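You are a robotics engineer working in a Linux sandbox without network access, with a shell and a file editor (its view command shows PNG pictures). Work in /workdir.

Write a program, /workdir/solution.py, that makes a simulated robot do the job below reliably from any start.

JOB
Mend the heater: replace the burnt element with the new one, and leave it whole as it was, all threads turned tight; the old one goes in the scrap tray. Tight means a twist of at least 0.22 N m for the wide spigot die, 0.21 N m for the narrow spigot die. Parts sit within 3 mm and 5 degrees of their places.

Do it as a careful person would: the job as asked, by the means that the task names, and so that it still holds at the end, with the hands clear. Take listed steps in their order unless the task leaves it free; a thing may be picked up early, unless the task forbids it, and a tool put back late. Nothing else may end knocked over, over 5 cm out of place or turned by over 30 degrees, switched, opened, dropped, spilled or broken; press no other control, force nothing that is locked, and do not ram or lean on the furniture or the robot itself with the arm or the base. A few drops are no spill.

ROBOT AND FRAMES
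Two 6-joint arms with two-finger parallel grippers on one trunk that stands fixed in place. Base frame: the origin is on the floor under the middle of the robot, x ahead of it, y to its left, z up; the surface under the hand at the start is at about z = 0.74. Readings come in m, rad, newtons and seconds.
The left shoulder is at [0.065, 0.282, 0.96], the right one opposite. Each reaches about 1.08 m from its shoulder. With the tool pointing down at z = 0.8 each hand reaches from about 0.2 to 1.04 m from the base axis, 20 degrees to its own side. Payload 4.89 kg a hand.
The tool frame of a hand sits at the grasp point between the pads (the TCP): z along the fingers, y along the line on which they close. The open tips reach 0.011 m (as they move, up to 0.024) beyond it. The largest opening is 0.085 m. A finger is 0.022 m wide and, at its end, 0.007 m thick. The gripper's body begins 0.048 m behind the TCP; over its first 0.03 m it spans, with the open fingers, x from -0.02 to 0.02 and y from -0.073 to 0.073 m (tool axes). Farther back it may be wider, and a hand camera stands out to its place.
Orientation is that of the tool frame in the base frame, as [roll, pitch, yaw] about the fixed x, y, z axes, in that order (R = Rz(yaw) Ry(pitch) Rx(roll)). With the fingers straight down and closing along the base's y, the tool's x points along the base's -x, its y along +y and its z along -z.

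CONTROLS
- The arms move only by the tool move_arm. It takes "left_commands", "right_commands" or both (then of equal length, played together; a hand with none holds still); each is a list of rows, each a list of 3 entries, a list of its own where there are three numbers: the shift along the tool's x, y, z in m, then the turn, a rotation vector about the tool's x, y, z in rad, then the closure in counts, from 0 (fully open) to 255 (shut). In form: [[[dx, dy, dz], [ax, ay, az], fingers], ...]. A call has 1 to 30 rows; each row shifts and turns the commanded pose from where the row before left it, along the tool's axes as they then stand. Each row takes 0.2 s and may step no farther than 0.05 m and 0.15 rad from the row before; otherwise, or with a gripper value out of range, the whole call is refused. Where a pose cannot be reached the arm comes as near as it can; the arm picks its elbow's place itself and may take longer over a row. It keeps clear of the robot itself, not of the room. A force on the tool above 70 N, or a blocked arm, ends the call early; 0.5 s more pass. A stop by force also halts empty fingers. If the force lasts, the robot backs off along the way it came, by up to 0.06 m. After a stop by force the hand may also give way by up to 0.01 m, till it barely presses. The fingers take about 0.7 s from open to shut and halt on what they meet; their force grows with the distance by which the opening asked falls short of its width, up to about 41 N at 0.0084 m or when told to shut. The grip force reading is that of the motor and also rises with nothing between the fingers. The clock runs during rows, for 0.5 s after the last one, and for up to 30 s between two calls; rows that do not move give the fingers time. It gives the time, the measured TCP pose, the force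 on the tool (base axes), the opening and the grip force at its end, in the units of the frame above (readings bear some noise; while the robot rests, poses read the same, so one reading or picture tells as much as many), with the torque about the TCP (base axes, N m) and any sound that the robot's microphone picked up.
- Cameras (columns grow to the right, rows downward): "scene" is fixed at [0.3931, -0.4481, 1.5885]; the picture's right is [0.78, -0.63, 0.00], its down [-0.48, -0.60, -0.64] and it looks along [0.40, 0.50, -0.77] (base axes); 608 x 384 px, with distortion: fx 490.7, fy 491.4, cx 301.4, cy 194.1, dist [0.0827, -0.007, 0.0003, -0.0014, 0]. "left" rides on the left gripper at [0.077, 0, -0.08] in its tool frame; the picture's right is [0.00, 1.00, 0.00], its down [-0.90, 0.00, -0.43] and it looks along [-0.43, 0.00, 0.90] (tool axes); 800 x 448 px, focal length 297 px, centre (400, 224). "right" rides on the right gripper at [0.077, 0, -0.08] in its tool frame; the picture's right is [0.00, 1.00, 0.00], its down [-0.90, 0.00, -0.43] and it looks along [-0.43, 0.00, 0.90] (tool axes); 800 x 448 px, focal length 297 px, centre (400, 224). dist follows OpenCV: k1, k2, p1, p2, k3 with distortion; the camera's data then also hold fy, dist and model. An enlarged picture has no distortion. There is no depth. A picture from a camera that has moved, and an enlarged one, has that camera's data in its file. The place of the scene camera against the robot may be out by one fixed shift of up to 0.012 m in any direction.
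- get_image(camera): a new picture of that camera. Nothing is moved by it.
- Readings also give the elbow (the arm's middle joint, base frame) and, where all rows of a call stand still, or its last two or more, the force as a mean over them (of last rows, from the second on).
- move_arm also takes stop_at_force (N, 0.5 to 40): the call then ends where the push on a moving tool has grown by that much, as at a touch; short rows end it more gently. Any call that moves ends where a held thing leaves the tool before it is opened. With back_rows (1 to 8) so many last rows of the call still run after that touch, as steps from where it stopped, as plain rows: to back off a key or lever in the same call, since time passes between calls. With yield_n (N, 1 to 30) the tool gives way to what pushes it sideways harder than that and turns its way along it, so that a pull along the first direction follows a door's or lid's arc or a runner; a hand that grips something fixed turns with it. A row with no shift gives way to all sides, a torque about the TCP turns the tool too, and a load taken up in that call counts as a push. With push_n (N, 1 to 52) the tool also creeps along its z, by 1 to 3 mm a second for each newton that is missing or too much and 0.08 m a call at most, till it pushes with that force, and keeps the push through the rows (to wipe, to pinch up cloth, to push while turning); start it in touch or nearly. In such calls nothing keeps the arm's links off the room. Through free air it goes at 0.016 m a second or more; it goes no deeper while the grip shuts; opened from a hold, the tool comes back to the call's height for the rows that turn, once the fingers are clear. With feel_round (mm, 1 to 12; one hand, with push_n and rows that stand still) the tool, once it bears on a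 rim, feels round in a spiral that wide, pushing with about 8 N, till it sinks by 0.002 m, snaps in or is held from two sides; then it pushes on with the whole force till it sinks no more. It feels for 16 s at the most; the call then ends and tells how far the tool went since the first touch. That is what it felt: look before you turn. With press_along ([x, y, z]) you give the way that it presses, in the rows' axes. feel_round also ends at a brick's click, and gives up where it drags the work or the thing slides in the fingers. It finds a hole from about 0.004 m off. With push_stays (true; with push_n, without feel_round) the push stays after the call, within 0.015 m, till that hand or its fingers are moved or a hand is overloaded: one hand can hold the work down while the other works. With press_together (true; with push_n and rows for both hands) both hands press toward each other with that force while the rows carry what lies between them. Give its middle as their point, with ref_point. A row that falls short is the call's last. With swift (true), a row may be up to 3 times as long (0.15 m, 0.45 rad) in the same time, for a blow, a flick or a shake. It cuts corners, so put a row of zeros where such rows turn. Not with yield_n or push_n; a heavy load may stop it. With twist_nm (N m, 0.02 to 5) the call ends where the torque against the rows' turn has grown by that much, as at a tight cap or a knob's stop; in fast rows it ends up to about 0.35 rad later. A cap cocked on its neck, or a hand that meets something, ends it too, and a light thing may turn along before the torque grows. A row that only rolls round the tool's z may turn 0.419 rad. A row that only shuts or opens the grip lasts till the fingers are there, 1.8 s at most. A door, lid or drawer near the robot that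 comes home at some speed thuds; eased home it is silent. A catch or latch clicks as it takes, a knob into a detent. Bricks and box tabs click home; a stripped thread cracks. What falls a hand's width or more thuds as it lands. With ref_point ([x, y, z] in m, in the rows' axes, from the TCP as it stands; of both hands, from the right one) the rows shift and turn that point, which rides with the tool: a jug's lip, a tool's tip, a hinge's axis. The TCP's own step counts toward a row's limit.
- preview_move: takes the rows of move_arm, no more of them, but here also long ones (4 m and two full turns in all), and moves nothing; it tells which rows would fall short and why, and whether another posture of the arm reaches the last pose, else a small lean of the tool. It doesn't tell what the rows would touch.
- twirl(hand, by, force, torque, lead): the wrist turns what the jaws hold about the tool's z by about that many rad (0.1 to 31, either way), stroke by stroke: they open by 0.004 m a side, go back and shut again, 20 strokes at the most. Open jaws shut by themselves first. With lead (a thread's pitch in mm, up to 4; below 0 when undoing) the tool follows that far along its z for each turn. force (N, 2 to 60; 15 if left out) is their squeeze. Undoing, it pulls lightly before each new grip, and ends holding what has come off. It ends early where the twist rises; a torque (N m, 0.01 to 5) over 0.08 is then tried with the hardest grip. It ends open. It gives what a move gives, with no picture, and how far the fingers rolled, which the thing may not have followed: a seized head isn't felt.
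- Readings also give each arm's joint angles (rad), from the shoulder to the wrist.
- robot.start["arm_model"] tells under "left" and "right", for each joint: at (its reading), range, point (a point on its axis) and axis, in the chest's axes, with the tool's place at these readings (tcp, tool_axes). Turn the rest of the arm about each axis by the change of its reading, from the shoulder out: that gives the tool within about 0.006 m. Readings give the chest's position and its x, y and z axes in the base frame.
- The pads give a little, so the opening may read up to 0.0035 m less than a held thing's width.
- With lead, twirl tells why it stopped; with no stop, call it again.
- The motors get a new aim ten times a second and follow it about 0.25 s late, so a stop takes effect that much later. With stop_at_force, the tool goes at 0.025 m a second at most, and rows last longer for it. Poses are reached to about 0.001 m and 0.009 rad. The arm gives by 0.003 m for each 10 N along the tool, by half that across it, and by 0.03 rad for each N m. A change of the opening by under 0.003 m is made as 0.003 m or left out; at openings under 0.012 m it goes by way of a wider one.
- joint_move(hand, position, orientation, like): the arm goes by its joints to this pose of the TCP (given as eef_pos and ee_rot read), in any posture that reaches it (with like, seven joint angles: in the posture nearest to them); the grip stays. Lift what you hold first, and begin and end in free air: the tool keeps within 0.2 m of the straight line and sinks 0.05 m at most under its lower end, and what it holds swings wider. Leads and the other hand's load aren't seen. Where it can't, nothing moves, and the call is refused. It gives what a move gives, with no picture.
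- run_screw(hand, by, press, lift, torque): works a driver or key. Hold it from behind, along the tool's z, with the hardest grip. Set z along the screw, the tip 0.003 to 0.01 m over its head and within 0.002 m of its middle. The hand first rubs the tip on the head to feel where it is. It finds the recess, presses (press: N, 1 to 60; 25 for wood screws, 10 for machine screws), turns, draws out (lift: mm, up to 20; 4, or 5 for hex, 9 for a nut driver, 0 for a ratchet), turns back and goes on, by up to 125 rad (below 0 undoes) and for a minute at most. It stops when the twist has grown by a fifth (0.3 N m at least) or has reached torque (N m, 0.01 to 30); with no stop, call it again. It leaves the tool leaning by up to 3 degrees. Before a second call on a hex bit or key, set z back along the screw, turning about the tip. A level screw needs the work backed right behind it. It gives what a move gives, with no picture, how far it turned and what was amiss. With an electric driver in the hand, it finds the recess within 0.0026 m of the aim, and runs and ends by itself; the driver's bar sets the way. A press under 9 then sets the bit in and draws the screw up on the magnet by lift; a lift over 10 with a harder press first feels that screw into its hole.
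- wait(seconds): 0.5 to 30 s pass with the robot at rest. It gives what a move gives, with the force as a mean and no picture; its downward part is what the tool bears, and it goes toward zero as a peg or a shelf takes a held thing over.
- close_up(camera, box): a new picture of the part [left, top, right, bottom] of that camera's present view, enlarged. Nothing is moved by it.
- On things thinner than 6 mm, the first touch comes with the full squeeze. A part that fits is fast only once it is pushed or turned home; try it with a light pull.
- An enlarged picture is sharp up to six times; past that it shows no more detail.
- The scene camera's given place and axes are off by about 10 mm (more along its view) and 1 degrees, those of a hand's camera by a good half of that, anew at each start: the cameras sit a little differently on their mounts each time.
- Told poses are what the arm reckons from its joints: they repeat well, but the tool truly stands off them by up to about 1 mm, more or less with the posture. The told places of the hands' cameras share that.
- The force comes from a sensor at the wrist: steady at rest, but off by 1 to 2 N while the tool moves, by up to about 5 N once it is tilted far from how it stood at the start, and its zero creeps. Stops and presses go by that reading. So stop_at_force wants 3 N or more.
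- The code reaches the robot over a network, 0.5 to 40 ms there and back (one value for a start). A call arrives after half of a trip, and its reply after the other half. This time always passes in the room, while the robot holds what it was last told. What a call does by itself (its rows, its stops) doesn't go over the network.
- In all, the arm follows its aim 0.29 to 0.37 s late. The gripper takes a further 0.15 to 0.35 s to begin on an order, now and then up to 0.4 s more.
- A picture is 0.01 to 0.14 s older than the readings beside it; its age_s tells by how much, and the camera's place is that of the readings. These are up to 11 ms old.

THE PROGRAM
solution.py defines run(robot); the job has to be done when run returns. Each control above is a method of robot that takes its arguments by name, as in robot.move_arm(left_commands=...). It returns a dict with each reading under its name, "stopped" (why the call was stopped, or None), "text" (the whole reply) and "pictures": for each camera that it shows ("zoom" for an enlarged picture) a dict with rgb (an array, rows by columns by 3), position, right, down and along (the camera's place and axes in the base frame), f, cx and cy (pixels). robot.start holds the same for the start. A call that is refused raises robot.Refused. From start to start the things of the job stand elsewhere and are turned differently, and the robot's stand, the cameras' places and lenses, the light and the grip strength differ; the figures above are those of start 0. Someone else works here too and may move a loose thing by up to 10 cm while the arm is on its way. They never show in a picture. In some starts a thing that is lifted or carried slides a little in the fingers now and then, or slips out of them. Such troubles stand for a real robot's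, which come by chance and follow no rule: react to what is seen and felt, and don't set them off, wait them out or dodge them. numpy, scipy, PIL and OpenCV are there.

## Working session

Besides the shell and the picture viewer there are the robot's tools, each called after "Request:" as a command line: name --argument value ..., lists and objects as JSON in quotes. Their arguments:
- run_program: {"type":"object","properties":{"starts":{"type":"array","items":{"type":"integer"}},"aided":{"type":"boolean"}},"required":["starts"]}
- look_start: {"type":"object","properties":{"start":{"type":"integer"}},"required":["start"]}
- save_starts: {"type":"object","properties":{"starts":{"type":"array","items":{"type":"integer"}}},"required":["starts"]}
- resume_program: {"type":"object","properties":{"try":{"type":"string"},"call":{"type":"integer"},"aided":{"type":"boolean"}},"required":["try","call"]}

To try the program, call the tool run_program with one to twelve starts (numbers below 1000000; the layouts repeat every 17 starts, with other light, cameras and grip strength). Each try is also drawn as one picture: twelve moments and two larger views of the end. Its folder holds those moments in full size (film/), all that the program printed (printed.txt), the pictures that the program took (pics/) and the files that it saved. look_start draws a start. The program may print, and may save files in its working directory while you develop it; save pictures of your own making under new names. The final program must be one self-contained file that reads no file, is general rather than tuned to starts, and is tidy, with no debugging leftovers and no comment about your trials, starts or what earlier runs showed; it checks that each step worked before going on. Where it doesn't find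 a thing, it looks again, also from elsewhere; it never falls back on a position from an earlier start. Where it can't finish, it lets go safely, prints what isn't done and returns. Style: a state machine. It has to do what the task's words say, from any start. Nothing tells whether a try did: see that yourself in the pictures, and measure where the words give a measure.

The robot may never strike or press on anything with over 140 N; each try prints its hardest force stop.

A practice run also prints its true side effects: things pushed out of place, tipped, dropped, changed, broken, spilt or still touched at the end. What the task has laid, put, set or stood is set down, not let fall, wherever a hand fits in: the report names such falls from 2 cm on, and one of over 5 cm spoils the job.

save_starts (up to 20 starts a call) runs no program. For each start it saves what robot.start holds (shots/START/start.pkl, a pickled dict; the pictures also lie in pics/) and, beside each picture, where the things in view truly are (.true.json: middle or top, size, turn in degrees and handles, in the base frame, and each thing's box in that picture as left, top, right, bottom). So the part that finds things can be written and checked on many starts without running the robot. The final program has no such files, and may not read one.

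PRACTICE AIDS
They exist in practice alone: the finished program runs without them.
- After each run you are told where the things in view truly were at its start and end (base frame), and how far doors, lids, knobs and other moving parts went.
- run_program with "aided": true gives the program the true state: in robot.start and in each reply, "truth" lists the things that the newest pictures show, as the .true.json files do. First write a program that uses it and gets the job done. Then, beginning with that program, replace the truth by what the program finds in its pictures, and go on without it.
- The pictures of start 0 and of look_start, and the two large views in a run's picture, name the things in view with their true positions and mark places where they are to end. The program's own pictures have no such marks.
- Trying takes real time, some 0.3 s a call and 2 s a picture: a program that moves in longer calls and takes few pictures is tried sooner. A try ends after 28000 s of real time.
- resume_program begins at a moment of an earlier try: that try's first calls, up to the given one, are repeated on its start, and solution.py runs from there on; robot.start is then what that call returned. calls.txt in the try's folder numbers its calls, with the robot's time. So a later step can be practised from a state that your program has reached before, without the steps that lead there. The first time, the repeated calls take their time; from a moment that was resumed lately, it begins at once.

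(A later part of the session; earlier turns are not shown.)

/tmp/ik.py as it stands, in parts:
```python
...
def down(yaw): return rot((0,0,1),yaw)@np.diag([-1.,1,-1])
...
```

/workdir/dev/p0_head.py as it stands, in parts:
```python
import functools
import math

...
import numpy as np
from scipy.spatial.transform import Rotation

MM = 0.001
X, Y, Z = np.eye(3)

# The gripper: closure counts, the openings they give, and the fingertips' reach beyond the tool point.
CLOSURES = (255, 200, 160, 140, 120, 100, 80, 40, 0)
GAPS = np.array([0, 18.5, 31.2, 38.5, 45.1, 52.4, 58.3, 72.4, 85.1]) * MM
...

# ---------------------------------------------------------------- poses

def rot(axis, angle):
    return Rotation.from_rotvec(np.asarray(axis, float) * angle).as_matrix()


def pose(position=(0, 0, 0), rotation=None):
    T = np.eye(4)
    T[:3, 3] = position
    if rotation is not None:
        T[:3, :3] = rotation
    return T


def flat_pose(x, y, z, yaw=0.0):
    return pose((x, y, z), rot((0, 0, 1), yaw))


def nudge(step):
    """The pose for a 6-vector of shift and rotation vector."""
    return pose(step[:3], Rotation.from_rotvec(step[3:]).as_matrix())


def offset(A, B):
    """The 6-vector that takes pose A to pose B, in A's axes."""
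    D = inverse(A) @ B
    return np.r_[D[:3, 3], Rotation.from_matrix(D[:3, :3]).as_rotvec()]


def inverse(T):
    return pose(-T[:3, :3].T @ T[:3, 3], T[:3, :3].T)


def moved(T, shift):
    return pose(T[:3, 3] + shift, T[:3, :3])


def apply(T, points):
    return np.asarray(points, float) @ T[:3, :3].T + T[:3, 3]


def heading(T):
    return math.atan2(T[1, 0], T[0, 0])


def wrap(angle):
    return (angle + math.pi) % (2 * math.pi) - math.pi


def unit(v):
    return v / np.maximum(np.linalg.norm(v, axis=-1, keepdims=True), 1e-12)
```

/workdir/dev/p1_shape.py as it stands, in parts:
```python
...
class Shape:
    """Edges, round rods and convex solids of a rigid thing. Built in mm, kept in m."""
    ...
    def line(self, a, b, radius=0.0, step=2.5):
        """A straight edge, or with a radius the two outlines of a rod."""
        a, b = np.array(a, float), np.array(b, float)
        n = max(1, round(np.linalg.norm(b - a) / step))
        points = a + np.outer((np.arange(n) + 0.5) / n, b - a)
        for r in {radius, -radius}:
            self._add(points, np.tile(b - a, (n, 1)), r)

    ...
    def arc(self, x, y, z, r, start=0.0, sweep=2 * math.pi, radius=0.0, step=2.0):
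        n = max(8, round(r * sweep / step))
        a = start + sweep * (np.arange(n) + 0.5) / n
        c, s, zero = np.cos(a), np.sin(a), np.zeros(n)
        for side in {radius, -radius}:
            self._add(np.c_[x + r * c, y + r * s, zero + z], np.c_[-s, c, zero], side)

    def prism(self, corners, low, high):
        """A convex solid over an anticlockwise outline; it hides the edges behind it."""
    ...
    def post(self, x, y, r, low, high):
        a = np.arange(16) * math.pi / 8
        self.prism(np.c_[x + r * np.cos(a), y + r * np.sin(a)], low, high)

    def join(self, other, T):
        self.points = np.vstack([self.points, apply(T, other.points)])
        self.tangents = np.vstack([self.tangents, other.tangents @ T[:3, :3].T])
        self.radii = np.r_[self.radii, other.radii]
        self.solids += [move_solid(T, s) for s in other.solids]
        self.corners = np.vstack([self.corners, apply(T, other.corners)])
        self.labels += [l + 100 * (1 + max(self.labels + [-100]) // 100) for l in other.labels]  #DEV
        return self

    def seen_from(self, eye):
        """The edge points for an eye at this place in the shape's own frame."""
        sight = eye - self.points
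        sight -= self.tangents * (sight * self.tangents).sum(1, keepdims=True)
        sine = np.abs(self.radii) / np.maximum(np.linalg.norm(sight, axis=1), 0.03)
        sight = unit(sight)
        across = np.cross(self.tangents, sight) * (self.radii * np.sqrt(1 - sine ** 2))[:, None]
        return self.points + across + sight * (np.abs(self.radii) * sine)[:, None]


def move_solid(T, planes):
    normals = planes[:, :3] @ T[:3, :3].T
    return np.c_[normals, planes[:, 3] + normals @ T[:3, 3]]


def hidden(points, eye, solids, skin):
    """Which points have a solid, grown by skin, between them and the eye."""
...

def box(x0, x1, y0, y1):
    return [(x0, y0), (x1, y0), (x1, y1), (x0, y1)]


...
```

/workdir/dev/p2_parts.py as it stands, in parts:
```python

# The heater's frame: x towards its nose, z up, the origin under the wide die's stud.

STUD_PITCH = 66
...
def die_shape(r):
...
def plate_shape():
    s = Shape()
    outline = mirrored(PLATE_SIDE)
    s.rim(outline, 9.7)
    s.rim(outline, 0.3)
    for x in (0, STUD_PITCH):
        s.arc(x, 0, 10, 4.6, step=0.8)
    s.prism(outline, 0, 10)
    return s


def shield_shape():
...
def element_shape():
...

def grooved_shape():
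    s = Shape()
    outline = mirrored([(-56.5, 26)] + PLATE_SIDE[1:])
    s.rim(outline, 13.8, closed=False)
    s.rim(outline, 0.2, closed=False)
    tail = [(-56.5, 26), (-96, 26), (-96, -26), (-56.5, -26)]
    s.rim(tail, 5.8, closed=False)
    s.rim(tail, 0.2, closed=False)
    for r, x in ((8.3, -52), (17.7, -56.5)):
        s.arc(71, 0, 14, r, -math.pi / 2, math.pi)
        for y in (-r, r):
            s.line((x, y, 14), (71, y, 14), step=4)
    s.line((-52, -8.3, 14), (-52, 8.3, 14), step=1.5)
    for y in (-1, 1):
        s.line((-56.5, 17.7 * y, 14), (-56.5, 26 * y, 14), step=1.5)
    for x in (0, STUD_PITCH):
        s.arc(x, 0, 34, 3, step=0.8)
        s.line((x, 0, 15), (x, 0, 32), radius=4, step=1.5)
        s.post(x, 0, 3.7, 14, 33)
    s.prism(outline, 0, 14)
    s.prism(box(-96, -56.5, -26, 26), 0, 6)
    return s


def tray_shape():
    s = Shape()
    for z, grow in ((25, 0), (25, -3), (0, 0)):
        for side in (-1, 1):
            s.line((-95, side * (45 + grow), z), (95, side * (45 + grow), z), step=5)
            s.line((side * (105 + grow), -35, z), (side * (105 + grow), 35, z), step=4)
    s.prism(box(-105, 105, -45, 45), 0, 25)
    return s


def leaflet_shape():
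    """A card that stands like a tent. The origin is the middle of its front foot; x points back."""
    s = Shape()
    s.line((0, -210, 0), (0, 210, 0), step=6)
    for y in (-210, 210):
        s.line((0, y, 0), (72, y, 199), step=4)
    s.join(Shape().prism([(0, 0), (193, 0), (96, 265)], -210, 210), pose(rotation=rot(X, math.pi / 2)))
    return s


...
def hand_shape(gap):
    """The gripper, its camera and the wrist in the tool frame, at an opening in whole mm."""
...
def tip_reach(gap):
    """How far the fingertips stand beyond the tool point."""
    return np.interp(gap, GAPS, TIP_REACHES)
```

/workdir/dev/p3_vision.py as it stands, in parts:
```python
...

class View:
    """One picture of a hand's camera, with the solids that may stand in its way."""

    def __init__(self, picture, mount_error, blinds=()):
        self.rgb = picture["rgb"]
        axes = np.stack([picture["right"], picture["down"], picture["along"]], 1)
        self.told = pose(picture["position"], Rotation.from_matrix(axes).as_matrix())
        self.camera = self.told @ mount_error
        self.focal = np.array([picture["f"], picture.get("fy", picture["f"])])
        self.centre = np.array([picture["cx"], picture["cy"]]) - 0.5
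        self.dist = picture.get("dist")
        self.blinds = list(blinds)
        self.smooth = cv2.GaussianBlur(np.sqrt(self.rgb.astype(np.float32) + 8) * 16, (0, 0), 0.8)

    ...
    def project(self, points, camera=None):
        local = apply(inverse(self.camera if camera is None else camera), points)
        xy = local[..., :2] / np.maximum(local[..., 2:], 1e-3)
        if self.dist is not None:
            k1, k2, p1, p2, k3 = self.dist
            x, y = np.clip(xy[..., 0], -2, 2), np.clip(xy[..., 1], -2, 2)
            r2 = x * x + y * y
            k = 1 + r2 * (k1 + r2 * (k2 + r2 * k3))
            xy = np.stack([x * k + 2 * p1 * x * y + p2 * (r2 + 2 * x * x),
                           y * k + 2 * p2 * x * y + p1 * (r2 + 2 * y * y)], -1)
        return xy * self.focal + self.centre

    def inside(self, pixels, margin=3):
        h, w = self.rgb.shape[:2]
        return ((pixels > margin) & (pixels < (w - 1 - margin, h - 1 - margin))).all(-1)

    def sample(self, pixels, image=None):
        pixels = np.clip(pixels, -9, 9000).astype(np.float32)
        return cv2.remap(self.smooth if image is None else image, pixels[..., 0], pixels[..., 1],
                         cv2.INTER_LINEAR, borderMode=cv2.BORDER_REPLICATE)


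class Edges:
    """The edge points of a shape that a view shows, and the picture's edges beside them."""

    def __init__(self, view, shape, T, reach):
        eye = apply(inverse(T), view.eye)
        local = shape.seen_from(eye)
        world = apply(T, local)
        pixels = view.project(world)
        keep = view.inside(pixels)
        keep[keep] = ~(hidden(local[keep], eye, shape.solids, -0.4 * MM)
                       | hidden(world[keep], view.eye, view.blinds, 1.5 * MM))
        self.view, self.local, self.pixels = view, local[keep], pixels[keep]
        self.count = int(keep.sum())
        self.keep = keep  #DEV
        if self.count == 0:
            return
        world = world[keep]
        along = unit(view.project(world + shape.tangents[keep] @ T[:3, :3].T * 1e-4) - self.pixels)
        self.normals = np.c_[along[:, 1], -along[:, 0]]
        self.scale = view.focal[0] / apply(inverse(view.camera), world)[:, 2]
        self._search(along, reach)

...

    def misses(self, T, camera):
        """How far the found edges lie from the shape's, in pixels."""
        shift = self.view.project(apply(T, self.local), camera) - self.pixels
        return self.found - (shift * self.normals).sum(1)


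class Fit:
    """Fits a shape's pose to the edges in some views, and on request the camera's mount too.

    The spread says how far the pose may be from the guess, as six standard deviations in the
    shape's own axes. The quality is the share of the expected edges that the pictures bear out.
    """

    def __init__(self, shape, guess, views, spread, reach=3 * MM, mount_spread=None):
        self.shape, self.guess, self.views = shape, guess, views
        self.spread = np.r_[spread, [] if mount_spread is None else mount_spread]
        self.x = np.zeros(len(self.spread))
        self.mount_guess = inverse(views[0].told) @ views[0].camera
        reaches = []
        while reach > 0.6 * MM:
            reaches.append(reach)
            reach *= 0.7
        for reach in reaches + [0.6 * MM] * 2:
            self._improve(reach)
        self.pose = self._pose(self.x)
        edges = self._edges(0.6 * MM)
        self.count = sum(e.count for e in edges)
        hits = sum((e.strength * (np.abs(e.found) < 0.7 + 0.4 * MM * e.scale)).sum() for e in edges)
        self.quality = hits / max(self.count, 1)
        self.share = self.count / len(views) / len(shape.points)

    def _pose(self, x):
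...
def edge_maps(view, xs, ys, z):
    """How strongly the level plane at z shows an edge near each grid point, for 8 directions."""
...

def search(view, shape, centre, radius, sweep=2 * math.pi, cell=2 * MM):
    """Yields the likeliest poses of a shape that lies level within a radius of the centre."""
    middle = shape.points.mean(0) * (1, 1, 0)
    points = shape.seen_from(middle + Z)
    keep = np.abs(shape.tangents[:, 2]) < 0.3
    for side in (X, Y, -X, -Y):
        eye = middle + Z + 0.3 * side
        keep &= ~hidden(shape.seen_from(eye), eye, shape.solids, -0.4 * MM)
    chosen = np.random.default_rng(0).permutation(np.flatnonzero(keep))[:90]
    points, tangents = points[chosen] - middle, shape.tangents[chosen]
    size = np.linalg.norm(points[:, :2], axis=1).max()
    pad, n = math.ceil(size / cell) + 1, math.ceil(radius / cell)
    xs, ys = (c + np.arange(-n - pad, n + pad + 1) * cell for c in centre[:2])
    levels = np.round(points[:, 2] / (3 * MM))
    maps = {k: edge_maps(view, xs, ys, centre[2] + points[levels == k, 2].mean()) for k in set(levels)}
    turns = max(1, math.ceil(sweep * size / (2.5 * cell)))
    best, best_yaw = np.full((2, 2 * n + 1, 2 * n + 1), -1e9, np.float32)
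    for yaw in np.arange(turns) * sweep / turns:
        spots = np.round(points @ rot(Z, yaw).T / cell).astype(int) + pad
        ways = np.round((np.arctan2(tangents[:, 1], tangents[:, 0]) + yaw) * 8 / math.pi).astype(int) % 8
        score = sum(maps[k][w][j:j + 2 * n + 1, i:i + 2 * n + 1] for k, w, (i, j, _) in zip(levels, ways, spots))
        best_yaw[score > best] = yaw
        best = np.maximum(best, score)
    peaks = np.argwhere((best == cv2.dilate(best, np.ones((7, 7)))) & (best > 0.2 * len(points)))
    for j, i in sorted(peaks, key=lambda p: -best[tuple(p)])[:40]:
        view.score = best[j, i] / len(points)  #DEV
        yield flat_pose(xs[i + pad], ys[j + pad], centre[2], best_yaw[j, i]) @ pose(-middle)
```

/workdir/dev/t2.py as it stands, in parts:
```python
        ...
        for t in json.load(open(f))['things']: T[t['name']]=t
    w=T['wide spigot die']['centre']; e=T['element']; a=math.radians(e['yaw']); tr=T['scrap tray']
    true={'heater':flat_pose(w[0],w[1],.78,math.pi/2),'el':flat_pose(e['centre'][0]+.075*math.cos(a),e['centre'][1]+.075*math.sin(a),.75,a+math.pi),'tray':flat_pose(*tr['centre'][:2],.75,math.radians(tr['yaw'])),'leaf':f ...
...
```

View /tmp/a.png

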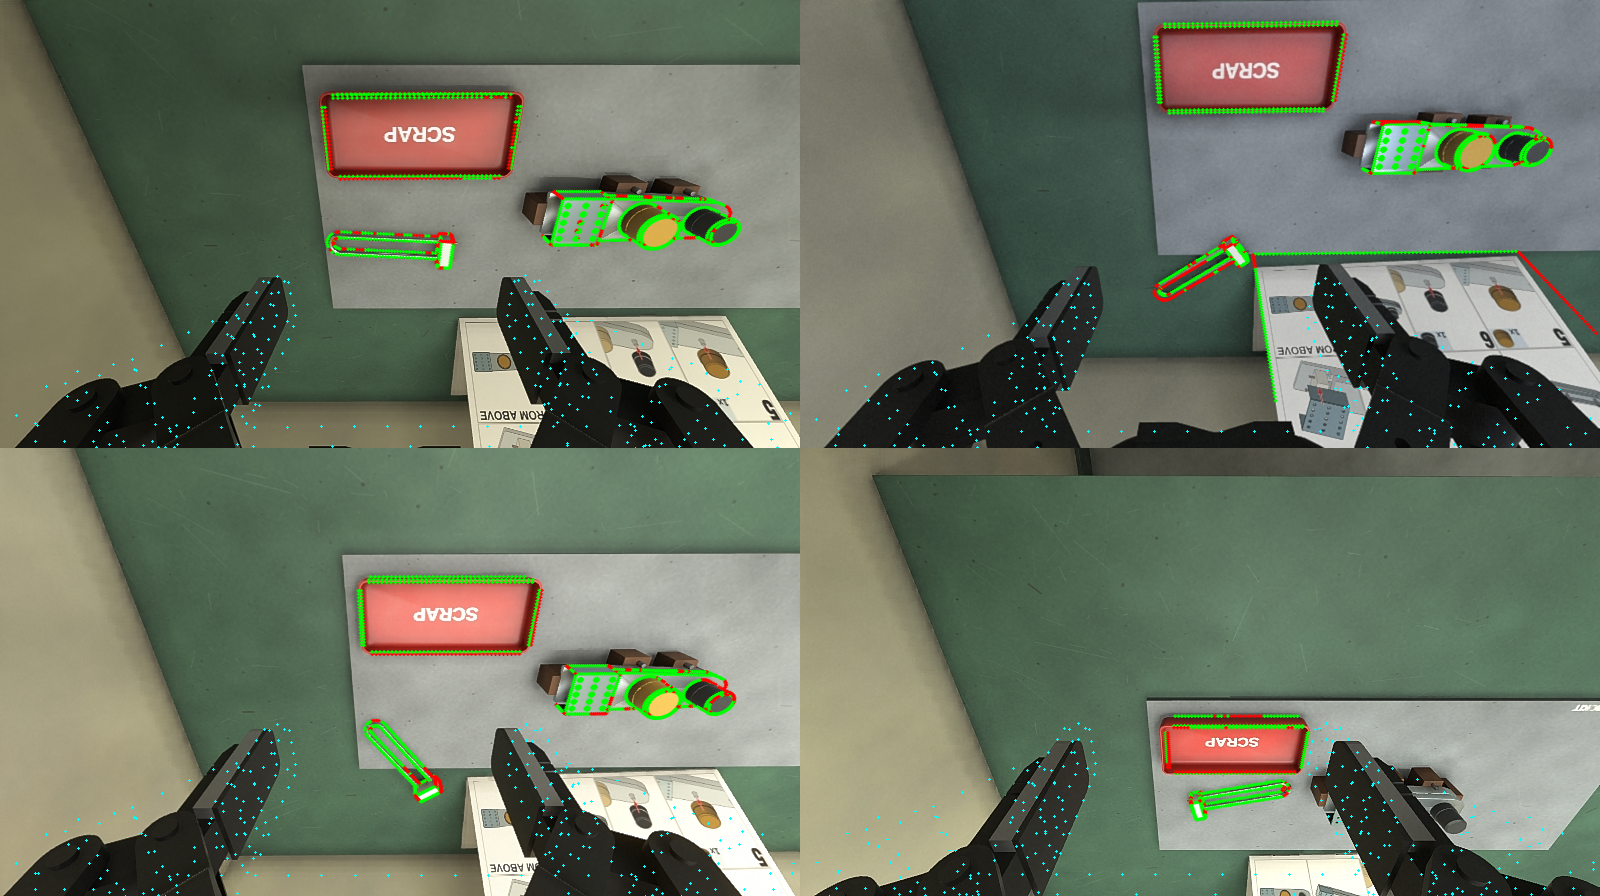

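```bash
cd /workdir && python3 - <<'E'
s=open('dev/p0_head.py').read()
s=s.replace('''    return Rotation.from_rotvec(np.asarray(axis, float) * angle).as_matrix()
''','''    return cv2.Rodrigues(np.asarray(axis, float) * angle)[0]


def rotvec(R):
    return Rotation.from_matrix(R).as_rotvec()
''').replace("pose(step[:3], Rotation.from_rotvec(step[3:]).as_matrix())","pose(step[:3], rot(step[3:], 1))").replace("np.r_[D[:3, 3], Rotation.from_matrix(D[:3, :3]).as_rotvec()]","np.r_[D[:3, 3], rotvec(D[:3, :3])]")
s=s.replace('import functools\n','import enum\nimport functools\nimport itertools\n').replace('from scipy.spatial','from scipy.optimize import least_squares\nfrom scipy.spatial')
s=s.replace('X, Y, Z = np.eye(3)\n','X, Y, Z = np.eye(3)\nDOWN = np.diag([-1.0, 1.0, -1.0])\n')
s=s.replace('''def apply(T, points):''','''def turned(T, rotation, centre):
    return pose(centre + rotation @ (T[:3, 3] - centre), rotation @ T[:3, :3])


def apply(T, points):''')
s=s.replace('''def wrap(angle):''','''def swing(a, b):
    """The rotation vector that takes direction a to direction b the shortest way."""
    axis = np.cross(a, b)
    return unit(axis) * math.atan2(np.linalg.norm(axis), a @ b)


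def wrap(angle):''')
s=s.replace('''# ---------------------------------------------------------------- poses''','''class Trouble(Exception):
    """A step has not worked."""


# ---------------------------------------------------------------- poses''')
open('dev/p0_head.py','w').write(s)

s=open('dev/p1_shape.py').read()
s=s.replace('''def box(x0''','''def clearance(points, solids):
    """About how far the nearest of the points stays outside the solids."""
    if not solids:
        return 1.0
    planes = np.vstack(solids)
    firsts = np.cumsum([0] + [len(s) for s in solids[:-1]])
    return np.maximum.reduceat(planes[:, :3] @ points.T - planes[:, 3:], firsts).min()


def box(x0''')
s=s.replace('''    def seen_from(self, eye):''','''    def solids_at(self, T):
        return [move_solid(T, s) for s in self.solids]

    def seen_from(self, eye):''').replace("self.solids += [move_solid(T, s) for s in other.solids]","self.solids += other.solids_at(T)")
open('dev/p1_shape.py','w').write(s)

s=open('dev/p2_parts.py').read()
s=s.replace("s.line((0, -210, 0), (0, 210, 0), step=6)","s.line((0, -210, 0), (0, 210, 0), step=12)").replace("s.line((0, y, 0), (72, y, 199), step=4)","s.line((0, y, 0), (60, y, 165), step=12)")
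s=s.replace('''    s.prism(box(-105, 105, -45, 45), 0, 25)
''','''    for wall in (box(-105, 105, -45, -42), box(-105, 105, 42, 45), box(-105, -102, -45, 45), box(102, 105, -45, 45)):
        s.prism(wall, 0, 25)
''')
s=s.replace('''    for x in (0, STUD_PITCH):
        s.arc(x, 0, 34, 3, step=0.8)
        s.line((x, 0, 15), (x, 0, 32), radius=4, step=1.5)
        s.post(x, 0, 3.7, 14, 33)
''','''    for x in (0, STUD_PITCH):
        s.join(stud_shape(), pose((x * MM, 0, 0)))
''').replace('''def grooved_shape():''','''def stud_shape():
    s = Shape()
    s.arc(0, 0, 34, 3, step=0.8)
    s.line((0, 0, 15), (0, 0, 32), radius=4, step=1.5)
    s.post(0, 0, 3.7, 14, 33)
    return s


def grooved_shape():''')
open('dev/p2_parts.py','w').write(s)

s=open('dev/p3_vision.py').read()
s=s.replace('''        keep = view.inside(pixels)
        keep[keep] = ~(hidden(local[keep], eye, shape.solids, -0.4 * MM)
                       | hidden(world[keep], view.eye, view.blinds, 1.5 * MM))
''','''        keep = ~hidden(local, eye, shape.solids, -0.4 * MM)
        self.facing = int(keep.sum())
        keep &= view.inside(pixels)
        keep[keep] = ~hidden(world[keep], view.eye, view.blinds, 1.5 * MM)
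''')
s=s.replace('''    def misses(self, T, camera):''','''    def support(self):
        """The share of the edges that the picture bears out, in the direction where it is least."""
        hits = self.strength * (np.abs(self.found) < 0.7 + 0.4 * MM * self.scale)
        expected = self.normals.T @ self.normals + 0.5 * np.eye(2)
        return np.linalg.eigvals(np.linalg.solve(expected, self.normals.T * hits @ self.normals)).real.min()

    def misses(self, T, camera):''')
s=s.replace('''        self.count = sum(e.count for e in edges)
        hits = sum((e.strength * (np.abs(e.found) < 0.7 + 0.4 * MM * e.scale)).sum() for e in edges)
        self.quality = hits / max(self.count, 1)
        self.share = self.count / len(views) / len(shape.points)
''','''        self.quality = sum(e.support() for e in edges) / len(views)
        self.share = sum(e.count / e.facing for e in edges) / len(views)
''')
s=s.replace("shape's own axes. The quality is the share of the expected edges that the pictures bear out.","shape's own axes. The share says how much of the shape is in sight, the quality how much of\n    that the pictures bear out.")
a=s.index('def search(')
s=s[:a]+'''def search(view, shape, centre, radius, yaws, cell=2 * MM):
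    """The likeliest poses of a shape that lies level near the centre, with a yaw in this range."""
    middle = shape.points.mean(0) * (1, 1, 0)
    keep = np.abs(shape.tangents[:, 2]) < 0.99
    for side in (X, Y, -X, -Y):
        eye = middle + Z + 0.3 * side
        keep &= ~hidden(shape.seen_from(eye), eye, shape.solids, -0.4 * MM)
    chosen = np.random.default_rng(0).permutation(np.flatnonzero(keep))[:90]
    points, tangents = shape.seen_from(middle + Z)[chosen] - middle, shape.tangents[chosen]
    size = np.linalg.norm(points[:, :2], axis=1).max()
    pad, n = math.ceil(size / cell) + 1, math.ceil(radius / cell)
    xs, ys = (c + np.arange(-n - pad, n + pad + 1) * cell for c in centre[:2])
    levels = np.round(points[:, 2] / (3 * MM))
    maps = {k: edge_maps(view, xs, ys, centre[2] + points[levels == k, 2].mean()) for k in set(levels)}
    best, best_yaw = np.full((2, 2 * n + 1, 2 * n + 1), -1e9, np.float32)
    for yaw in np.linspace(*yaws, 1 + math.ceil((yaws[1] - yaws[0]) * size / (2.5 * cell))):
        spots, ways = points @ rot(Z, yaw).T, tangents @ rot(Z, yaw).T
        sight = spots + centre - view.eye
        ways = ways - sight * ways[:, 2:] / sight[:, 2:]
        ways = np.round(np.arctan2(ways[:, 1], ways[:, 0]) * 8 / math.pi).astype(int) % 8
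        spots = np.round(spots / cell).astype(int) + pad
        score = sum(maps[k][w][j:j + 2 * n + 1, i:i + 2 * n + 1] for k, w, (i, j, _) in zip(levels, ways, spots))
        best_yaw[score > best] = yaw
        best = np.maximum(best, score)
    peaks = np.argwhere((best == cv2.dilate(best, np.ones((5, 5)))) & (best > 0.2 * len(points)))
    return [flat_pose(xs[i + pad], ys[j + pad], centre[2], float(best_yaw[j, i])) @ pose(-middle)
            for j, i in sorted(peaks, key=lambda p: -best[tuple(p)])[:60]]
'''
s=s.replace('''    def __init__(self, picture, mount_error, blinds=()):
        self.rgb = picture["rgb"]
        axes = np.stack([picture["right"], picture["down"], picture["along"]], 1)
        self.told = pose(picture["position"], Rotation.from_matrix(axes).as_matrix())
''','''    def __init__(self, picture, mount_error, blinds=()):
        self.rgb = picture["rgb"]
        self.picture = picture  #DEV
        self.told = camera_pose(picture)
''').replace('''class View:''','''def camera_pose(picture):
    axes = np.stack([picture["right"], picture["down"], picture["along"]], 1)
    return pose(picture["position"], Rotation.from_matrix(axes).as_matrix())


class View:''')
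s=s.replace('''        self.focal = np.array([picture["f"], picture.get("fy", picture["f"])])
''','''        self.focal = picture["f"]
''').replace('''        self.dist = picture.get("dist")
''','').replace('view.focal[0]','view.focal')
a=s.index('        xy = local[..., :2]'); b=s.index('    def inside')
s=s[:a]+'''        return local[..., :2] / np.maximum(local[..., 2:], 1e-3) * self.focal + self.centre

'''+s[b:]
s=s.replace('''

class Edges:''','''
    def colour(self, points):
        """The median colour at those of the points that are in sight, or None."""
        pixels = self.project(points)
        seen = self.inside(pixels) & ~hidden(points, self.eye, self.blinds, 0)
        return np.median(self.sample(pixels[None, seen], self.rgb)[0], 0) if seen.any() else None


class Edges:''')
s=s.replace("self.blinds = list(blinds)","self.hand, self.blinds = list(hand), list(hand)").replace("mount_error, blinds=()):","mount_error, hand=()):")
open('dev/p3_vision.py','w').write(s)
E
python3 -c "
import pickle
for st in range(17):
    s=pickle.load(open(f'/workdir/shots/{st}/start.pkl','rb')); print(st,[(sorted(set(s['pictures'][c])-{'rgb','position','right','down','along','age_s'}),s['pictures'][c]['f'],s['pictures'][c]['rgb'].shape) for c in ('left','right')], s['left_eef_pos'], s['right_eef_pos'], s['left_ee_rot'][2])
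"
cat > dev/p4_arm.py <<'E'


# ---------------------------------------------------------------- an arm

def lean_and_yaw(T):
    """Splits a tool's orientation into its lean from straight down and its yaw before leaning."""
    lean = swing(-Z, T[:3, 2])
    return lean, heading(rot(lean, -1) @ T[:3, :3] @ DOWN)


def even_steps(count):
    """Fractions of a way, with a soft start and end, no step of which exceeds 1 / count."""
    speeds = np.ones(max(1, math.ceil(count))) if count <= 1 else np.r_[0.5, np.ones(math.ceil(count - 1)), 0.5]
    return np.cumsum(speeds) / speeds.sum()


class Arm:
    def __init__(self, robot, side):
        self.robot, self.side = robot, side
        start, model = robot.start, robot.start["arm_model"][side]
        chest = pose(start["chest position"], np.array(start["chest axes"]).T)
        self.home = np.array(model["at"])
        self.limits = np.array(model["range"])
        self.pivots = apply(chest, model["point"])
        self.axes = np.array(model["axis"]) @ chest[:3, :3].T
        self.home_tool = chest @ pose(model["tcp"], np.array(model["tool_axes"]).T)
        self.wrist_sense = np.sign(self.axes[-1] @ self.home_tool[:3, 2])
        self.rest = pose((0.52, math.copysign(0.36, self.pivots[0, 1]), 1.03), DOWN)
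        self.read(start)
        self.closure = 0
        self.first_picture = start["pictures"][side]
        self.mount = inverse(self.tool) @ camera_pose(self.first_picture)
        self.mount_error = np.eye(4)
        self.heater_level = None
        self.held = None
        self.grip = None

    def read(self, reply):
        def get(name):
            return np.array(reply[f"{self.side}_{name}"], float)

        self.tool = pose(get("eef_pos"), Rotation.from_euler("xyz", get("ee_rot")).as_matrix())
        self.force, self.torque = get("contact_force"), get("ft_torque")
        self.gap, self.wrist = float(get("finger_gap")), get("joint angles")[-1]
        self.text = reply["text"]

    @property
    def position(self):
        return self.tool[:3, 3]

    # -- reach

    def joints_for(self, goal):
        """The joint angles for a tool pose, or None where it is out of comfortable reach."""
        q = self.home.copy()
        for _ in range(40):
            T, lines = np.eye(4), []
            for pivot, axis, angle in zip(self.pivots, self.axes, q - self.home):
                lines.append(np.r_[apply(T, pivot), T[:3, :3] @ axis])
                T = T @ turned(np.eye(4), rot(axis, angle), pivot)
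            T, lines = T @ self.home_tool, np.array(lines)
            miss = np.r_[goal[:3, 3] - T[:3, 3], rotvec(goal[:3, :3] @ T[:3, :3].T)]
            if np.linalg.norm(miss) < 1e-4:
                q[-1] = wrap(q[-1])
                spare = np.minimum(q - self.limits[:, 0], self.limits[:, 1] - q)
                return q if (spare[self.axes.any(1)] > 0.11).all() else None
            J = np.c_[np.cross(lines[:, 3:], T[:3, 3] - lines[:, :3]), lines[:, 3:]].T
            step = J.T @ np.linalg.solve(J @ J.T + 1e-5 * np.eye(6), miss)
            q += step / max(1.0, np.abs(step[:-1]).max() / 0.4)
        return None

    def reaches(self, *goals):
        return all(self.joints_for(goal) is not None for goal in goals)

    def way_to(self, start, goal, wrist, wrist_then):
        """The poses between two poses as a function of the fraction, and the angle turned."""
        (lean, yaw), (lean_then, yaw_then) = lean_and_yaw(start), lean_and_yaw(goal)
        by_wrist = -self.wrist_sense * (wrist_then - wrist)
        turn = by_wrist + wrap(yaw_then - yaw - by_wrist)

        def between(s):
            R = rot(lean + s * (lean_then - lean), 1) @ rot(Z, yaw + s * turn) @ DOWN
            return pose(start[:3, 3] + s * (goal[:3, 3] - start[:3, 3]), R)

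        return between, abs(turn) + np.linalg.norm(lean_then - lean)

    def path_through(self, stops):
        """Poses a row apart from the tool's pose through the stops, or None if one is out of reach."""
        step, turn_step = (0.025, 0.12) if self.held else (0.045, 0.145)
        path, wrist = [self.tool], self.wrist
        for stop in stops:
            joints = self.joints_for(stop)
            if joints is None:
                return None
            between, angle = self.way_to(path[-1], stop, wrist, joints[-1])
            count = max(np.linalg.norm(stop[:3, 3] - path[-1][:3, 3]) / step, angle / turn_step)
            if count > 0.01:
                path += [between(s) for s in even_steps(count)]
            wrist = joints[-1]
        return path

    def body(self, gap=None):
        return hand_shape(round((self.gap if gap is None else gap) / MM))

    def outline(self):
        """Points of the hand and of what it holds, in the tool frame."""
        points = self.body().points[::2]
        if self.held:
            points = np.vstack([points, apply(self.grip, self.held.outline)])
        return points

    # -- moves

    def send(self, steps, **options):
        """Plays rows, given as 6-vectors. Returns whether the robot ended them early."""
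        rows = [[[float(v) for v in s[:3]], [float(v) for v in s[3:]], self.closure] for s in steps]
        for first in range(0, len(rows), 30):
            reply = self.robot.move_arm(**{f"{self.side}_commands": rows[first:first + 30]}, **options)
            self.read(reply)
            if self.held and self.gap < self.held.width / 2:
                name, self.held = self.held.name, None
                raise Trouble(f"the {name} has slipped out of the fingers")
            if reply["stopped"]:
                return True
        return False

    def follow(self, path):
        if self.send([offset(a, b) for a, b in zip(path, path[1:])] + [np.zeros(6)]):
            raise Trouble(f"the {self.side} hand was stopped on its way")
        if np.linalg.norm(self.position - path[-1][:3, 3]) > 0.012:
            raise Trouble(f"the {self.side} hand has not arrived")

    def line_to(self, goal, step):
        """Rows for a short straight way."""
        miss = offset(self.tool, goal)
        count = max(np.linalg.norm(miss[:3]) / step, np.linalg.norm(miss[3:]) / (4 * step))
        path = [self.tool] + [self.tool @ nudge(miss * s) for s in even_steps(count)]
        return [offset(a, b) for a, b in zip(path, path[1:])]

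    def settle(self, goal):
        """Brings the tool exactly to a pose close by."""
        for _ in range(3):
            miss = offset(self.tool, goal)
            if np.linalg.norm(miss[:3]) < 0.25 * MM and np.linalg.norm(miss[3:]) < 0.003:
                return
            self.send(self.line_to(goal, 0.012))

    def shift(self, vector, step=0.012, **options):
        count = math.ceil(np.linalg.norm(vector) / step)
        return self.send([np.r_[self.tool[:3, :3].T @ vector / count, 0, 0, 0]] * count, **options)

    def lower(self, height, slowly):
        """Lowers the tool to a height, the last stretch slowly. Returns whether it met something."""
        drop = self.position[2] - height
        slowly = min(slowly, drop)
        steps = []
        for way, step in ((drop - slowly, 4.5 * MM), (slowly, 1.2 * MM)):
            count = max(0, math.ceil(way / step))
            steps += [np.r_[-self.tool[2, :3] * way / count, 0, 0, 0] for _ in range(count)]
        return self.send(steps, stop_at_force=4)

    def bear_down(self, force, zero, until=None):
        """Presses down step by step till the force is reached or the named sound is heard."""
        for _ in range(14):
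            missing = force - (self.force[2] - zero)
            if missing < 1.5:
                break
            self.shift(-Z * min(missing * 0.45 * MM, 4 * MM), step=2 * MM)
            if until and until in self.text:
                return True
        return until is None and self.force[2] - zero > force - 3

    def room_to_roll(self, direction):
        """How far the wrist can still roll about the tool's z in this direction."""
        return self.limits[-1, 1] - 0.1 - direction * self.wrist_sense * self.wrist

    def roll(self, angle, pitch=0.0, step=0.41, **options):
        count = max(1, math.ceil(abs(angle) / step))
        return self.send([np.array([0, 0, pitch / (2 * math.pi), 0, 0, 1]) * angle / count] * count, **options)

    def set_gap(self, gap):
        closure = round(float(np.interp(gap, GAPS, CLOSURES)))
        if closure != self.closure:
            self.closure = closure
            self.send([np.zeros(6)])

    def let_go(self):
        self.held = None
        self.set_gap(self.gap + 0.011)

    # -- pictures

    def picture(self, points=None):
        """A view of the hand's camera; with points, enlarged to show just them."""
        if points is None:
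            picture = self.robot.get_image(camera=self.side)["pictures"][self.side]
        else:
            picture = self.robot.close_up(camera=self.side, box=self.frame_for(points))["pictures"]["zoom"]
        return self.view_of(picture)

    def view_of(self, picture):
        return View(picture, self.mount_error, self.body().solids_at(self.tool)[:6])

    def frame_for(self, points):
        plain = self.first_picture
        size = np.array(plain["rgb"].shape[1::-1], float)
        local = apply(inverse(self.tool @ self.mount @ self.mount_error), points)
        pixels = local[:, :2] / np.maximum(local[:, 2:], 0.02) * plain["f"] + (plain["cx"], plain["cy"])
        low, high = np.clip(pixels.min(0), 0, size), np.clip(pixels.max(0), 0, size)
        frame = size * np.clip(((high - low + 36) / size).max(), 0.25, 1.0)
        corner = np.clip((low + high - frame) / 2, 0, size - frame)
        return [round(v) for v in (*corner, *(corner + frame))]
E
cat > dev/p5_bench.py <<'E'


# ---------------------------------------------------------------- the things on the bench

TABLE_LEVEL = 0.74
BOARD_THICKNESS = 10 * MM
FIXTURE_HEIGHT = 30 * MM
BOARD = np.array([(-368, -175), (372, 155)]) * MM
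STUD_TOP = 34 * MM
TRAY_FLOOR = 4 * MM

ANY_YAW = (-math.pi, math.pi)

# How far a pose may be from its guess: x, y, z in m and the turns about them in rad.
LEVEL = (6e-3, 6e-3, 0.7e-3, 2e-3, 2e-3, 0.1)
ROUGH = (8e-3, 8e-3, 5e-3, 0.015, 0.015, 0.1)
ASKEW = (6e-3, 6e-3, 6e-3, 0.1, 0.1, 0.1)
IN_FIXTURE = (2e-3, 2e-3, 1e-5, 1e-4, 1e-4, 0.02)
ON_SEAT = (0.5e-3, 0.5e-3, 3e-3, 0.01, 0.02, 0.02)
IN_GRIP = (0.5e-3, 0.5e-3, 0.3e-3, 4e-3, 4e-3, 0.01)
SLID = (4e-3, 1e-3, 4e-3, 0.02, 0.1, 0.03)
MOUNT = (6e-3, 6e-3, 6e-3, 0.012, 0.012, 0.012)

GOOD_FIT = 0.42


def is_orange(r, g, b):
    return r > 1.08 * g and g > 1.3 * b


def is_red(r, g, b):
    return r > 1.35 * max(g, b) and g < 1.5 * b


def is_dark(r, g, b):
    return max(r, g, b) < 130


def is_brown(r, g, b):
    return r > 1.3 * b and b < 130


def is_pale(r, g, b):
    return min(r, g, b) > 90 and r < 1.5 * b


def is_plain(r, g, b):
    return r < 1.6 * b


def patch(x, y, z):
    """Nine points of a level face that spans these half lengths, at this height, in mm."""
    return np.array([(i * x, j * y, z) for i in (-1, 0, 1) for j in (-1, 0, 1)]) * MM


class Thing:
    """Something that can be found by its shape and by the colour of a patch on it."""

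    def __init__(self, name, shape, face, colour_test, yaws=ANY_YAW):
        self.name, self.shape, self.face, self.colour_test, self.yaws = name, shape, face, colour_test, yaws
        self.pose = None

    def looks_right(self, view, T):
        colour = view.colour(apply(T, self.face))
        return colour is not None and self.colour_test(*colour)

    def corners(self):
        return apply(self.pose, self.shape.corners)


class Part(Thing):
    """A part of the heater.

    It is gripped across its y at grip_x, where it has the given width, with the fingertips
    tip_level above its underside. Lengths are given in mm.
    """

    def __init__(self, name, shape, face, colour_test, side, seat, width, tip_level, grip_x=0, yaws=ANY_YAW):
        super().__init__(name, shape, face, colour_test, yaws)
        self.side = side
        self.seat = pose(np.array(seat) * MM)
        self.width, self.tip_level, self.grip_x = width * MM, tip_level * MM, grip_x * MM
        self.outline = np.vstack([shape.corners, shape.points[::4]])
        self.threaded = yaws == (0, 0)
        self.mounted = self.fastened = True
        self.finished = False

    def grasps(self):
        """Tool poses for holding it, in its own frame, the best first."""
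        leans = (0,) if self.threaded else (0, 10, -10, 20, -20)
        yaws = (0, 45, -45, 90, -90, 135, -135, 180) if self.threaded else (180, 0)
        for lean, yaw in np.radians(list(itertools.product(leans, yaws))):
            R = rot(Z, yaw) @ rot(Y, lean) @ DOWN
            tip = np.array([self.grip_x, 0, self.tip_level + 11 * MM * abs(math.sin(lean))])
            yield pose(tip - R[:, 2] * tip_reach(self.width), R)


class Bench:
    """What is known of the things and where they are."""

    def __init__(self, arms):
        self.arms = arms
        self.wide = Part("wide die", die_shape(20), patch(9, 9, 30), is_orange, "left",
                         seat=(0, 0, 24), width=40, tip_level=12, yaws=(0, 0))
        self.narrow = Part("narrow die", die_shape(15), patch(6, 6, 30), is_dark, "left",
                           seat=(STUD_PITCH, 0, 24), width=30, tip_level=12, yaws=(0, 0))
        self.shield = Part("heat shield", shield_shape(), patch(10, 15, 22), is_plain, "right",
                           seat=(-68, 0, 7.5), width=56, tip_level=8.5)
        self.plate = Part("flat plate", plate_shape(), patch(30, 12, 10) + X * 0.01, is_plain, "left",
                          seat=(0, 0, 14), width=48.4, tip_level=2, grip_x=20)
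        self.burnt, self.new = (
            Part(name, element_shape(), patch(4, 12, 22), test, "right", seat=(-68, 0, 6), width=40, tip_level=10)
            for name, test in (("burnt element", is_brown), ("new element", is_pale)))
        self.new.mounted = False
        self.stack = [self.new, self.plate, self.shield, self.wide, self.narrow]
        self.parts = [self.burnt] + self.stack
        self.tray = Thing("scrap tray", tray_shape(), patch(85, 30, 4), is_red, (0, math.pi))
        self.leaflet = Thing("leaflet", leaflet_shape(), patch(0, 200, 5), is_plain)
        self.heater = Thing("heater", None, patch(9, 9, 54), is_orange)
        self.grooved = grooved_shape()
        self.fixture = Shape().prism(box(-112, 80, -38, 38), -30, 9)
        self.update_heater()

    def update_heater(self, T=None):
        """Brings the heater's shape, and the poses of the parts on it, up to date."""
        heater = self.heater
        heater.pose = heater.pose if T is None else T
        heater.shape = Shape().join(self.grooved, np.eye(4))
        for part in self.parts:
            if part.mounted:
                heater.shape.join(part.shape, part.seat)
                part.pose = None if heater.pose is None else self.seat_of(part)

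    def seat_of(self, part):
        T = self.heater.pose @ part.seat
        return pose(T[:3, 3]) if part.threaded else T

    @property
    def mat_level(self):
        return self.heater.pose[2, 3] - FIXTURE_HEIGHT

    def solids(self, but=()):
        """The solids of all things whose places are known, apart from those named and those held."""
        held = [arm.held for arm in self.arms]
        solids = [s for thing in self.parts + [self.tray, self.leaflet]
                  if thing.pose is not None and thing not in but and thing not in held
                  for s in thing.shape.solids_at(thing.pose)]
        if self.heater.pose is not None and self.heater not in but:
            solids += self.grooved.solids_at(self.heater.pose) + self.fixture.solids_at(self.heater.pose)
        return solids

    # -- measuring

    def set_blinds(self, view, thing):
        but = [thing, self.heater] + [p for p in self.parts if p.mounted and thing is self.heater]
        view.blinds = view.hand + self.solids(but)
        for arm in self.arms:
            if arm.held not in (None, thing):
                view.blinds += arm.held.shape.solids_at(arm.tool @ arm.grip)

    def fit(self, view, thing, guess, *spreads, reach=4 * MM):
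        """The thing's fit near a guess; a later spread wins only where it fits clearly better."""
        self.set_blinds(view, thing)
        best = None
        for spread in spreads:
            fit = Fit(thing.shape, guess, [view], spread, reach)
            if best is None or fit.quality > best.quality + 0.08:
                best = fit
        note_fit(view, thing, guess, best)  #DEV
        return best

    def spot(self, view, thing, centre, radius, *spreads):
        """The best fit of a thing anywhere within a radius of the centre, or None."""
        self.set_blinds(view, thing)
        guesses = [T for T in search(view, thing.shape, np.array(centre), radius, thing.yaws)
                   if thing.looks_right(view, T)]
        fits = [self.fit(view, thing, T, *spreads, reach=5 * MM) for T in guesses[:6]]
        fits = [f for f in fits if f.quality > GOOD_FIT and f.share > 0.45 and thing.looks_right(view, f.pose)]
        return max(fits, key=lambda f: f.quality * min(f.share, 0.8), default=None)

    # -- planning

    def obstacles_for(self, arm):
        other = next(a for a in self.arms if a is not arm)
        return self.solids() + other.body().solids_at(other.tool)

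    def travel(self, arm, goal):
        """Moves the tool to a pose by a short way that keeps well clear of everything."""
        solids, outline = self.obstacles_for(arm), arm.outline()

        def room(T):
            return clearance(apply(T, outline), solids)

        least = min(4 * MM, room(arm.tool), room(goal)) - 1 * MM
        best, best_cost = None, math.inf
        for length, stops in sorted(routes(arm.tool, goal), key=lambda route: route[0]):
            path = arm.path_through(stops) if length < best_cost else None
            if path is None:
                continue
            poses = [a @ nudge(offset(a, b) * s) for a, b in zip(path, path[1:]) for s in (1 / 3, 2 / 3, 1)]
            rooms = np.array([room(T) for T in poses] + [1.0])
            cost = length + 2.0 * np.maximum(0.016 - rooms, 0).sum()
            if rooms.min() > least and cost < best_cost:
                best, best_cost = path, cost
        if best is None:
            raise Trouble(f"the {arm.side} hand has no clear way")
        arm.follow(best)

    def vantage(self, arm, T, target):
        """The pose, or one drawn back towards the arm's shoulder, that is clear and within reach."""
        back = unit((arm.pivots[0] - target) * (1, 1, 0))
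        solids, outline = self.obstacles_for(arm), arm.outline()
        for shift, lean in ((0, 0), (20, 0), (40, 0), (40, 10), (40, 20), (40, 30), (40, 40)):
            drawn = moved(turned(T, rot(np.cross(Z, back), math.radians(lean)), target), back * shift * MM)
            if clearance(apply(drawn, outline), solids) > 0.012 and arm.reaches(drawn):
                return drawn
        return None

    def can_work(self, arm, part, tool, rise):
        """Whether the open hand fits round the part at this tool pose, and can rise from there."""
        solids = self.solids(but=[part])
        points = apply(tool, arm.body(part.width + 0.012).points)
        tall = self.solids(but=self.parts + [self.tray, self.heater])
        return (clearance(points, solids) > 0.5 * MM and clearance(points, tall) > 0.012
                and arm.reaches(tool, moved(tool, Z * rise)))

    def free_spots(self, part):
        """Poses for the part on the bare mat, the handiest first."""
        solids = self.solids(but=[part])
        yaws = (0,) if part.threaded else heading(part.pose) + np.radians((0, 90, -90))
        spots = []
        for x, y in itertools.product(np.arange(-0.30, 0.27, 0.015), np.arange(-0.12, 0.135, 0.015)):
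            place = apply(self.heater.pose, (x, y, -FIXTURE_HEIGHT))
            for k, yaw in enumerate(yaws):
                cost = np.linalg.norm(place - part.pose[:3, 3]) + 0.3 * place[0] + 0.1 * k
                spots.append((cost, flat_pose(*place, yaw)))
        for _, T in sorted(spots, key=lambda spot: spot[0]):
            points = apply(T, part.outline)
            on_board = apply(inverse(self.heater.pose), points)[:, :2]
            if ((on_board > BOARD[0] + 0.02) & (on_board < BOARD[1] - 0.02)).all() and clearance(points, solids) > 0.035:
                yield T

    def tray_spots(self):
        tray = self.tray.pose
        for yaw in (0, math.pi):
            yield flat_pose(*tray[:3, 3] + Z * TRAY_FLOOR, heading(tray) + yaw) @ pose(-X * 0.072)


def routes(start, goal):
    """Ways from pose to pose, as their lengths and stops: straight, or up, across and down."""
    top = max(start[2, 3], goal[2, 3])
    ways = [[goal]]
    for rise in (0, 0.012, 0.025, 0.045, 0.075, 0.12):
        up, over = (moved(T, Z * (top + rise - T[2, 3])) for T in (start, goal))
        near_up, near_over = moved(up, -X * 0.1), moved(over, -X * 0.1)
        ways += [[up, over, goal], [up, goal], [over, goal], [up, near_up, near_over, over, goal]]
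    for stops in ways:
        places = np.array([T[:3, 3] for T in [start] + stops])
        yield np.linalg.norm(np.diff(places, axis=0), axis=1).sum(), stops
E
```

```text
0 [(['cx', 'cy', 'f'], 297.2, (448, 800, 3)), (['cx', 'cy', 'f'], 297.2, (448, 800, 3))] [0.6372, 0.3059, 1.1024] [0.6809, -0.394, 1.0232] 3.142
1 [(['cx', 'cy', 'f'], 297.2, (448, 800, 3)), (['cx', 'cy', 'f'], 297.2, (448, 800, 3))] [0.6167, 0.2582, 1.0341] [0.6192, -0.2286, 1.0188] -3.14
2 [(['cx', 'cy', 'f'], 297.2, (448, 800, 3)), (['cx', 'cy', 'f'], 297.2, (448, 800, 3))] [0.6402, 0.215, 1.072] [0.6348, -0.2563, 1.0712] 3.14
3 [(['cx', 'cy', 'f'], 297.2, (448, 800, 3)), (['cx', 'cy', 'f'], 297.2, (448, 800, 3))] [0.5291, 0.1848, 1.0719] [0.519, -0.2113, 1.1255] 3.141
4 [(['cx', 'cy', 'f'], 297.2, (448, 800, 3)), (['cx', 'cy', 'f'], 297.2, (448, 800, 3))] [0.5145, 0.2231, 1.11] [0.6286, -0.268, 1.0392] -3.141
5 [(['cx', 'cy', 'f'], 297.2, (448, 800, 3)), (['cx', 'cy', 'f'], 297.2, (448, 800, 3))] [0.5314, 0.1791, 1.0837] [0.5582, -0.245, 1.0835] -3.142
6 [(['cx', 'cy', 'f'], 297.2, (448, 800, 3)), (['cx', 'cy', 'f'], 297.2, (448, 800, 3))] [0.5638, 0.2099, 1.0587] [0.5485, -0.288, 1.0337] 3.141
7 [(['cx', 'cy', 'f'], 297.2, (448, 800, 3)), (['cx', 'cy', 'f'], 297.2, (448, 800, 3))] [0.6306, 0.2346, 1.0705] [0.5269, -0.1912, 1.0453] -3.141
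8 [(['cx', 'cy', 'f'], 297.2, (448, 800, 3)), (['cx', 'cy', 'f'], 297.2, (448, 800, 3))] [0.5194, 0.2114, 1.1048] [0.5858, -0.2213, 1.0606] 3.141
9 [(['cx', 'cy', 'f'], 297.2, (448, 800, 3)), (['cx', 'cy', 'f'], 297.2, (448, 800, 3))] [0.6107, 0.1742, 1.0381] [0.7031, -0.3339, 1.0223] -3.14
10 [(['cx', 'cy', 'f'], 297.2, (448, 800, 3)), (['cx', 'cy', 'f'], 297.2, (448, 800, 3))] [0.6002, 0.2287, 1.0769] [0.6022, -0.2779, 1.0464] -3.141
11 [(['cx', 'cy', 'f'], 297.2, (448, 800, 3)), (['cx', 'cy', 'f'], 297.2, (448, 800, 3))] [0.573, 0.2075, 1.0413] [0.5865, -0.257, 1.1137] 3.141
12 [(['cx', 'cy', 'f'], 297.2, (448, 800, 3)), (['cx', 'cy', 'f'], 297.2, (448, 800, 3))] [0.6099, 0.2348, 1.0525] [0.5829, -0.249, 1.0433] -3.142
13 [(['cx', 'cy', 'f'], 297.2, (448, 800, 3)), (['cx', 'cy', 'f'], 297.2, (448, 800, 3))] [0.5504, 0.1075, 1.0951] [0.685, -0.4248, 1.0249] 3.14
14 [(['cx', 'cy', 'f'], 297.2, (448, 800, 3)), (['cx', 'cy', 'f'], 297.2, (448, 800, 3))] [0.5644, 0.2095, 1.0353] [0.5913, -0.2089, 1.0317] -3.142
15 [(['cx', 'cy', 'f'], 297.2, (448, 800, 3)), (['cx', 'cy', 'f'], 297.2, (448, 800, 3))] [0.6098, 0.1624, 1.1003] [0.4971, -0.3287, 1.0377] 3.141
16 [(['cx', 'cy', 'f'], 297.2, (448, 800, 3)), (['cx', 'cy', 'f'], 297.2, (448, 800, 3))] [0.5463, 0.1255, 1.0899] [0.6262, -0.4352, 1.0457] -3.141
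```

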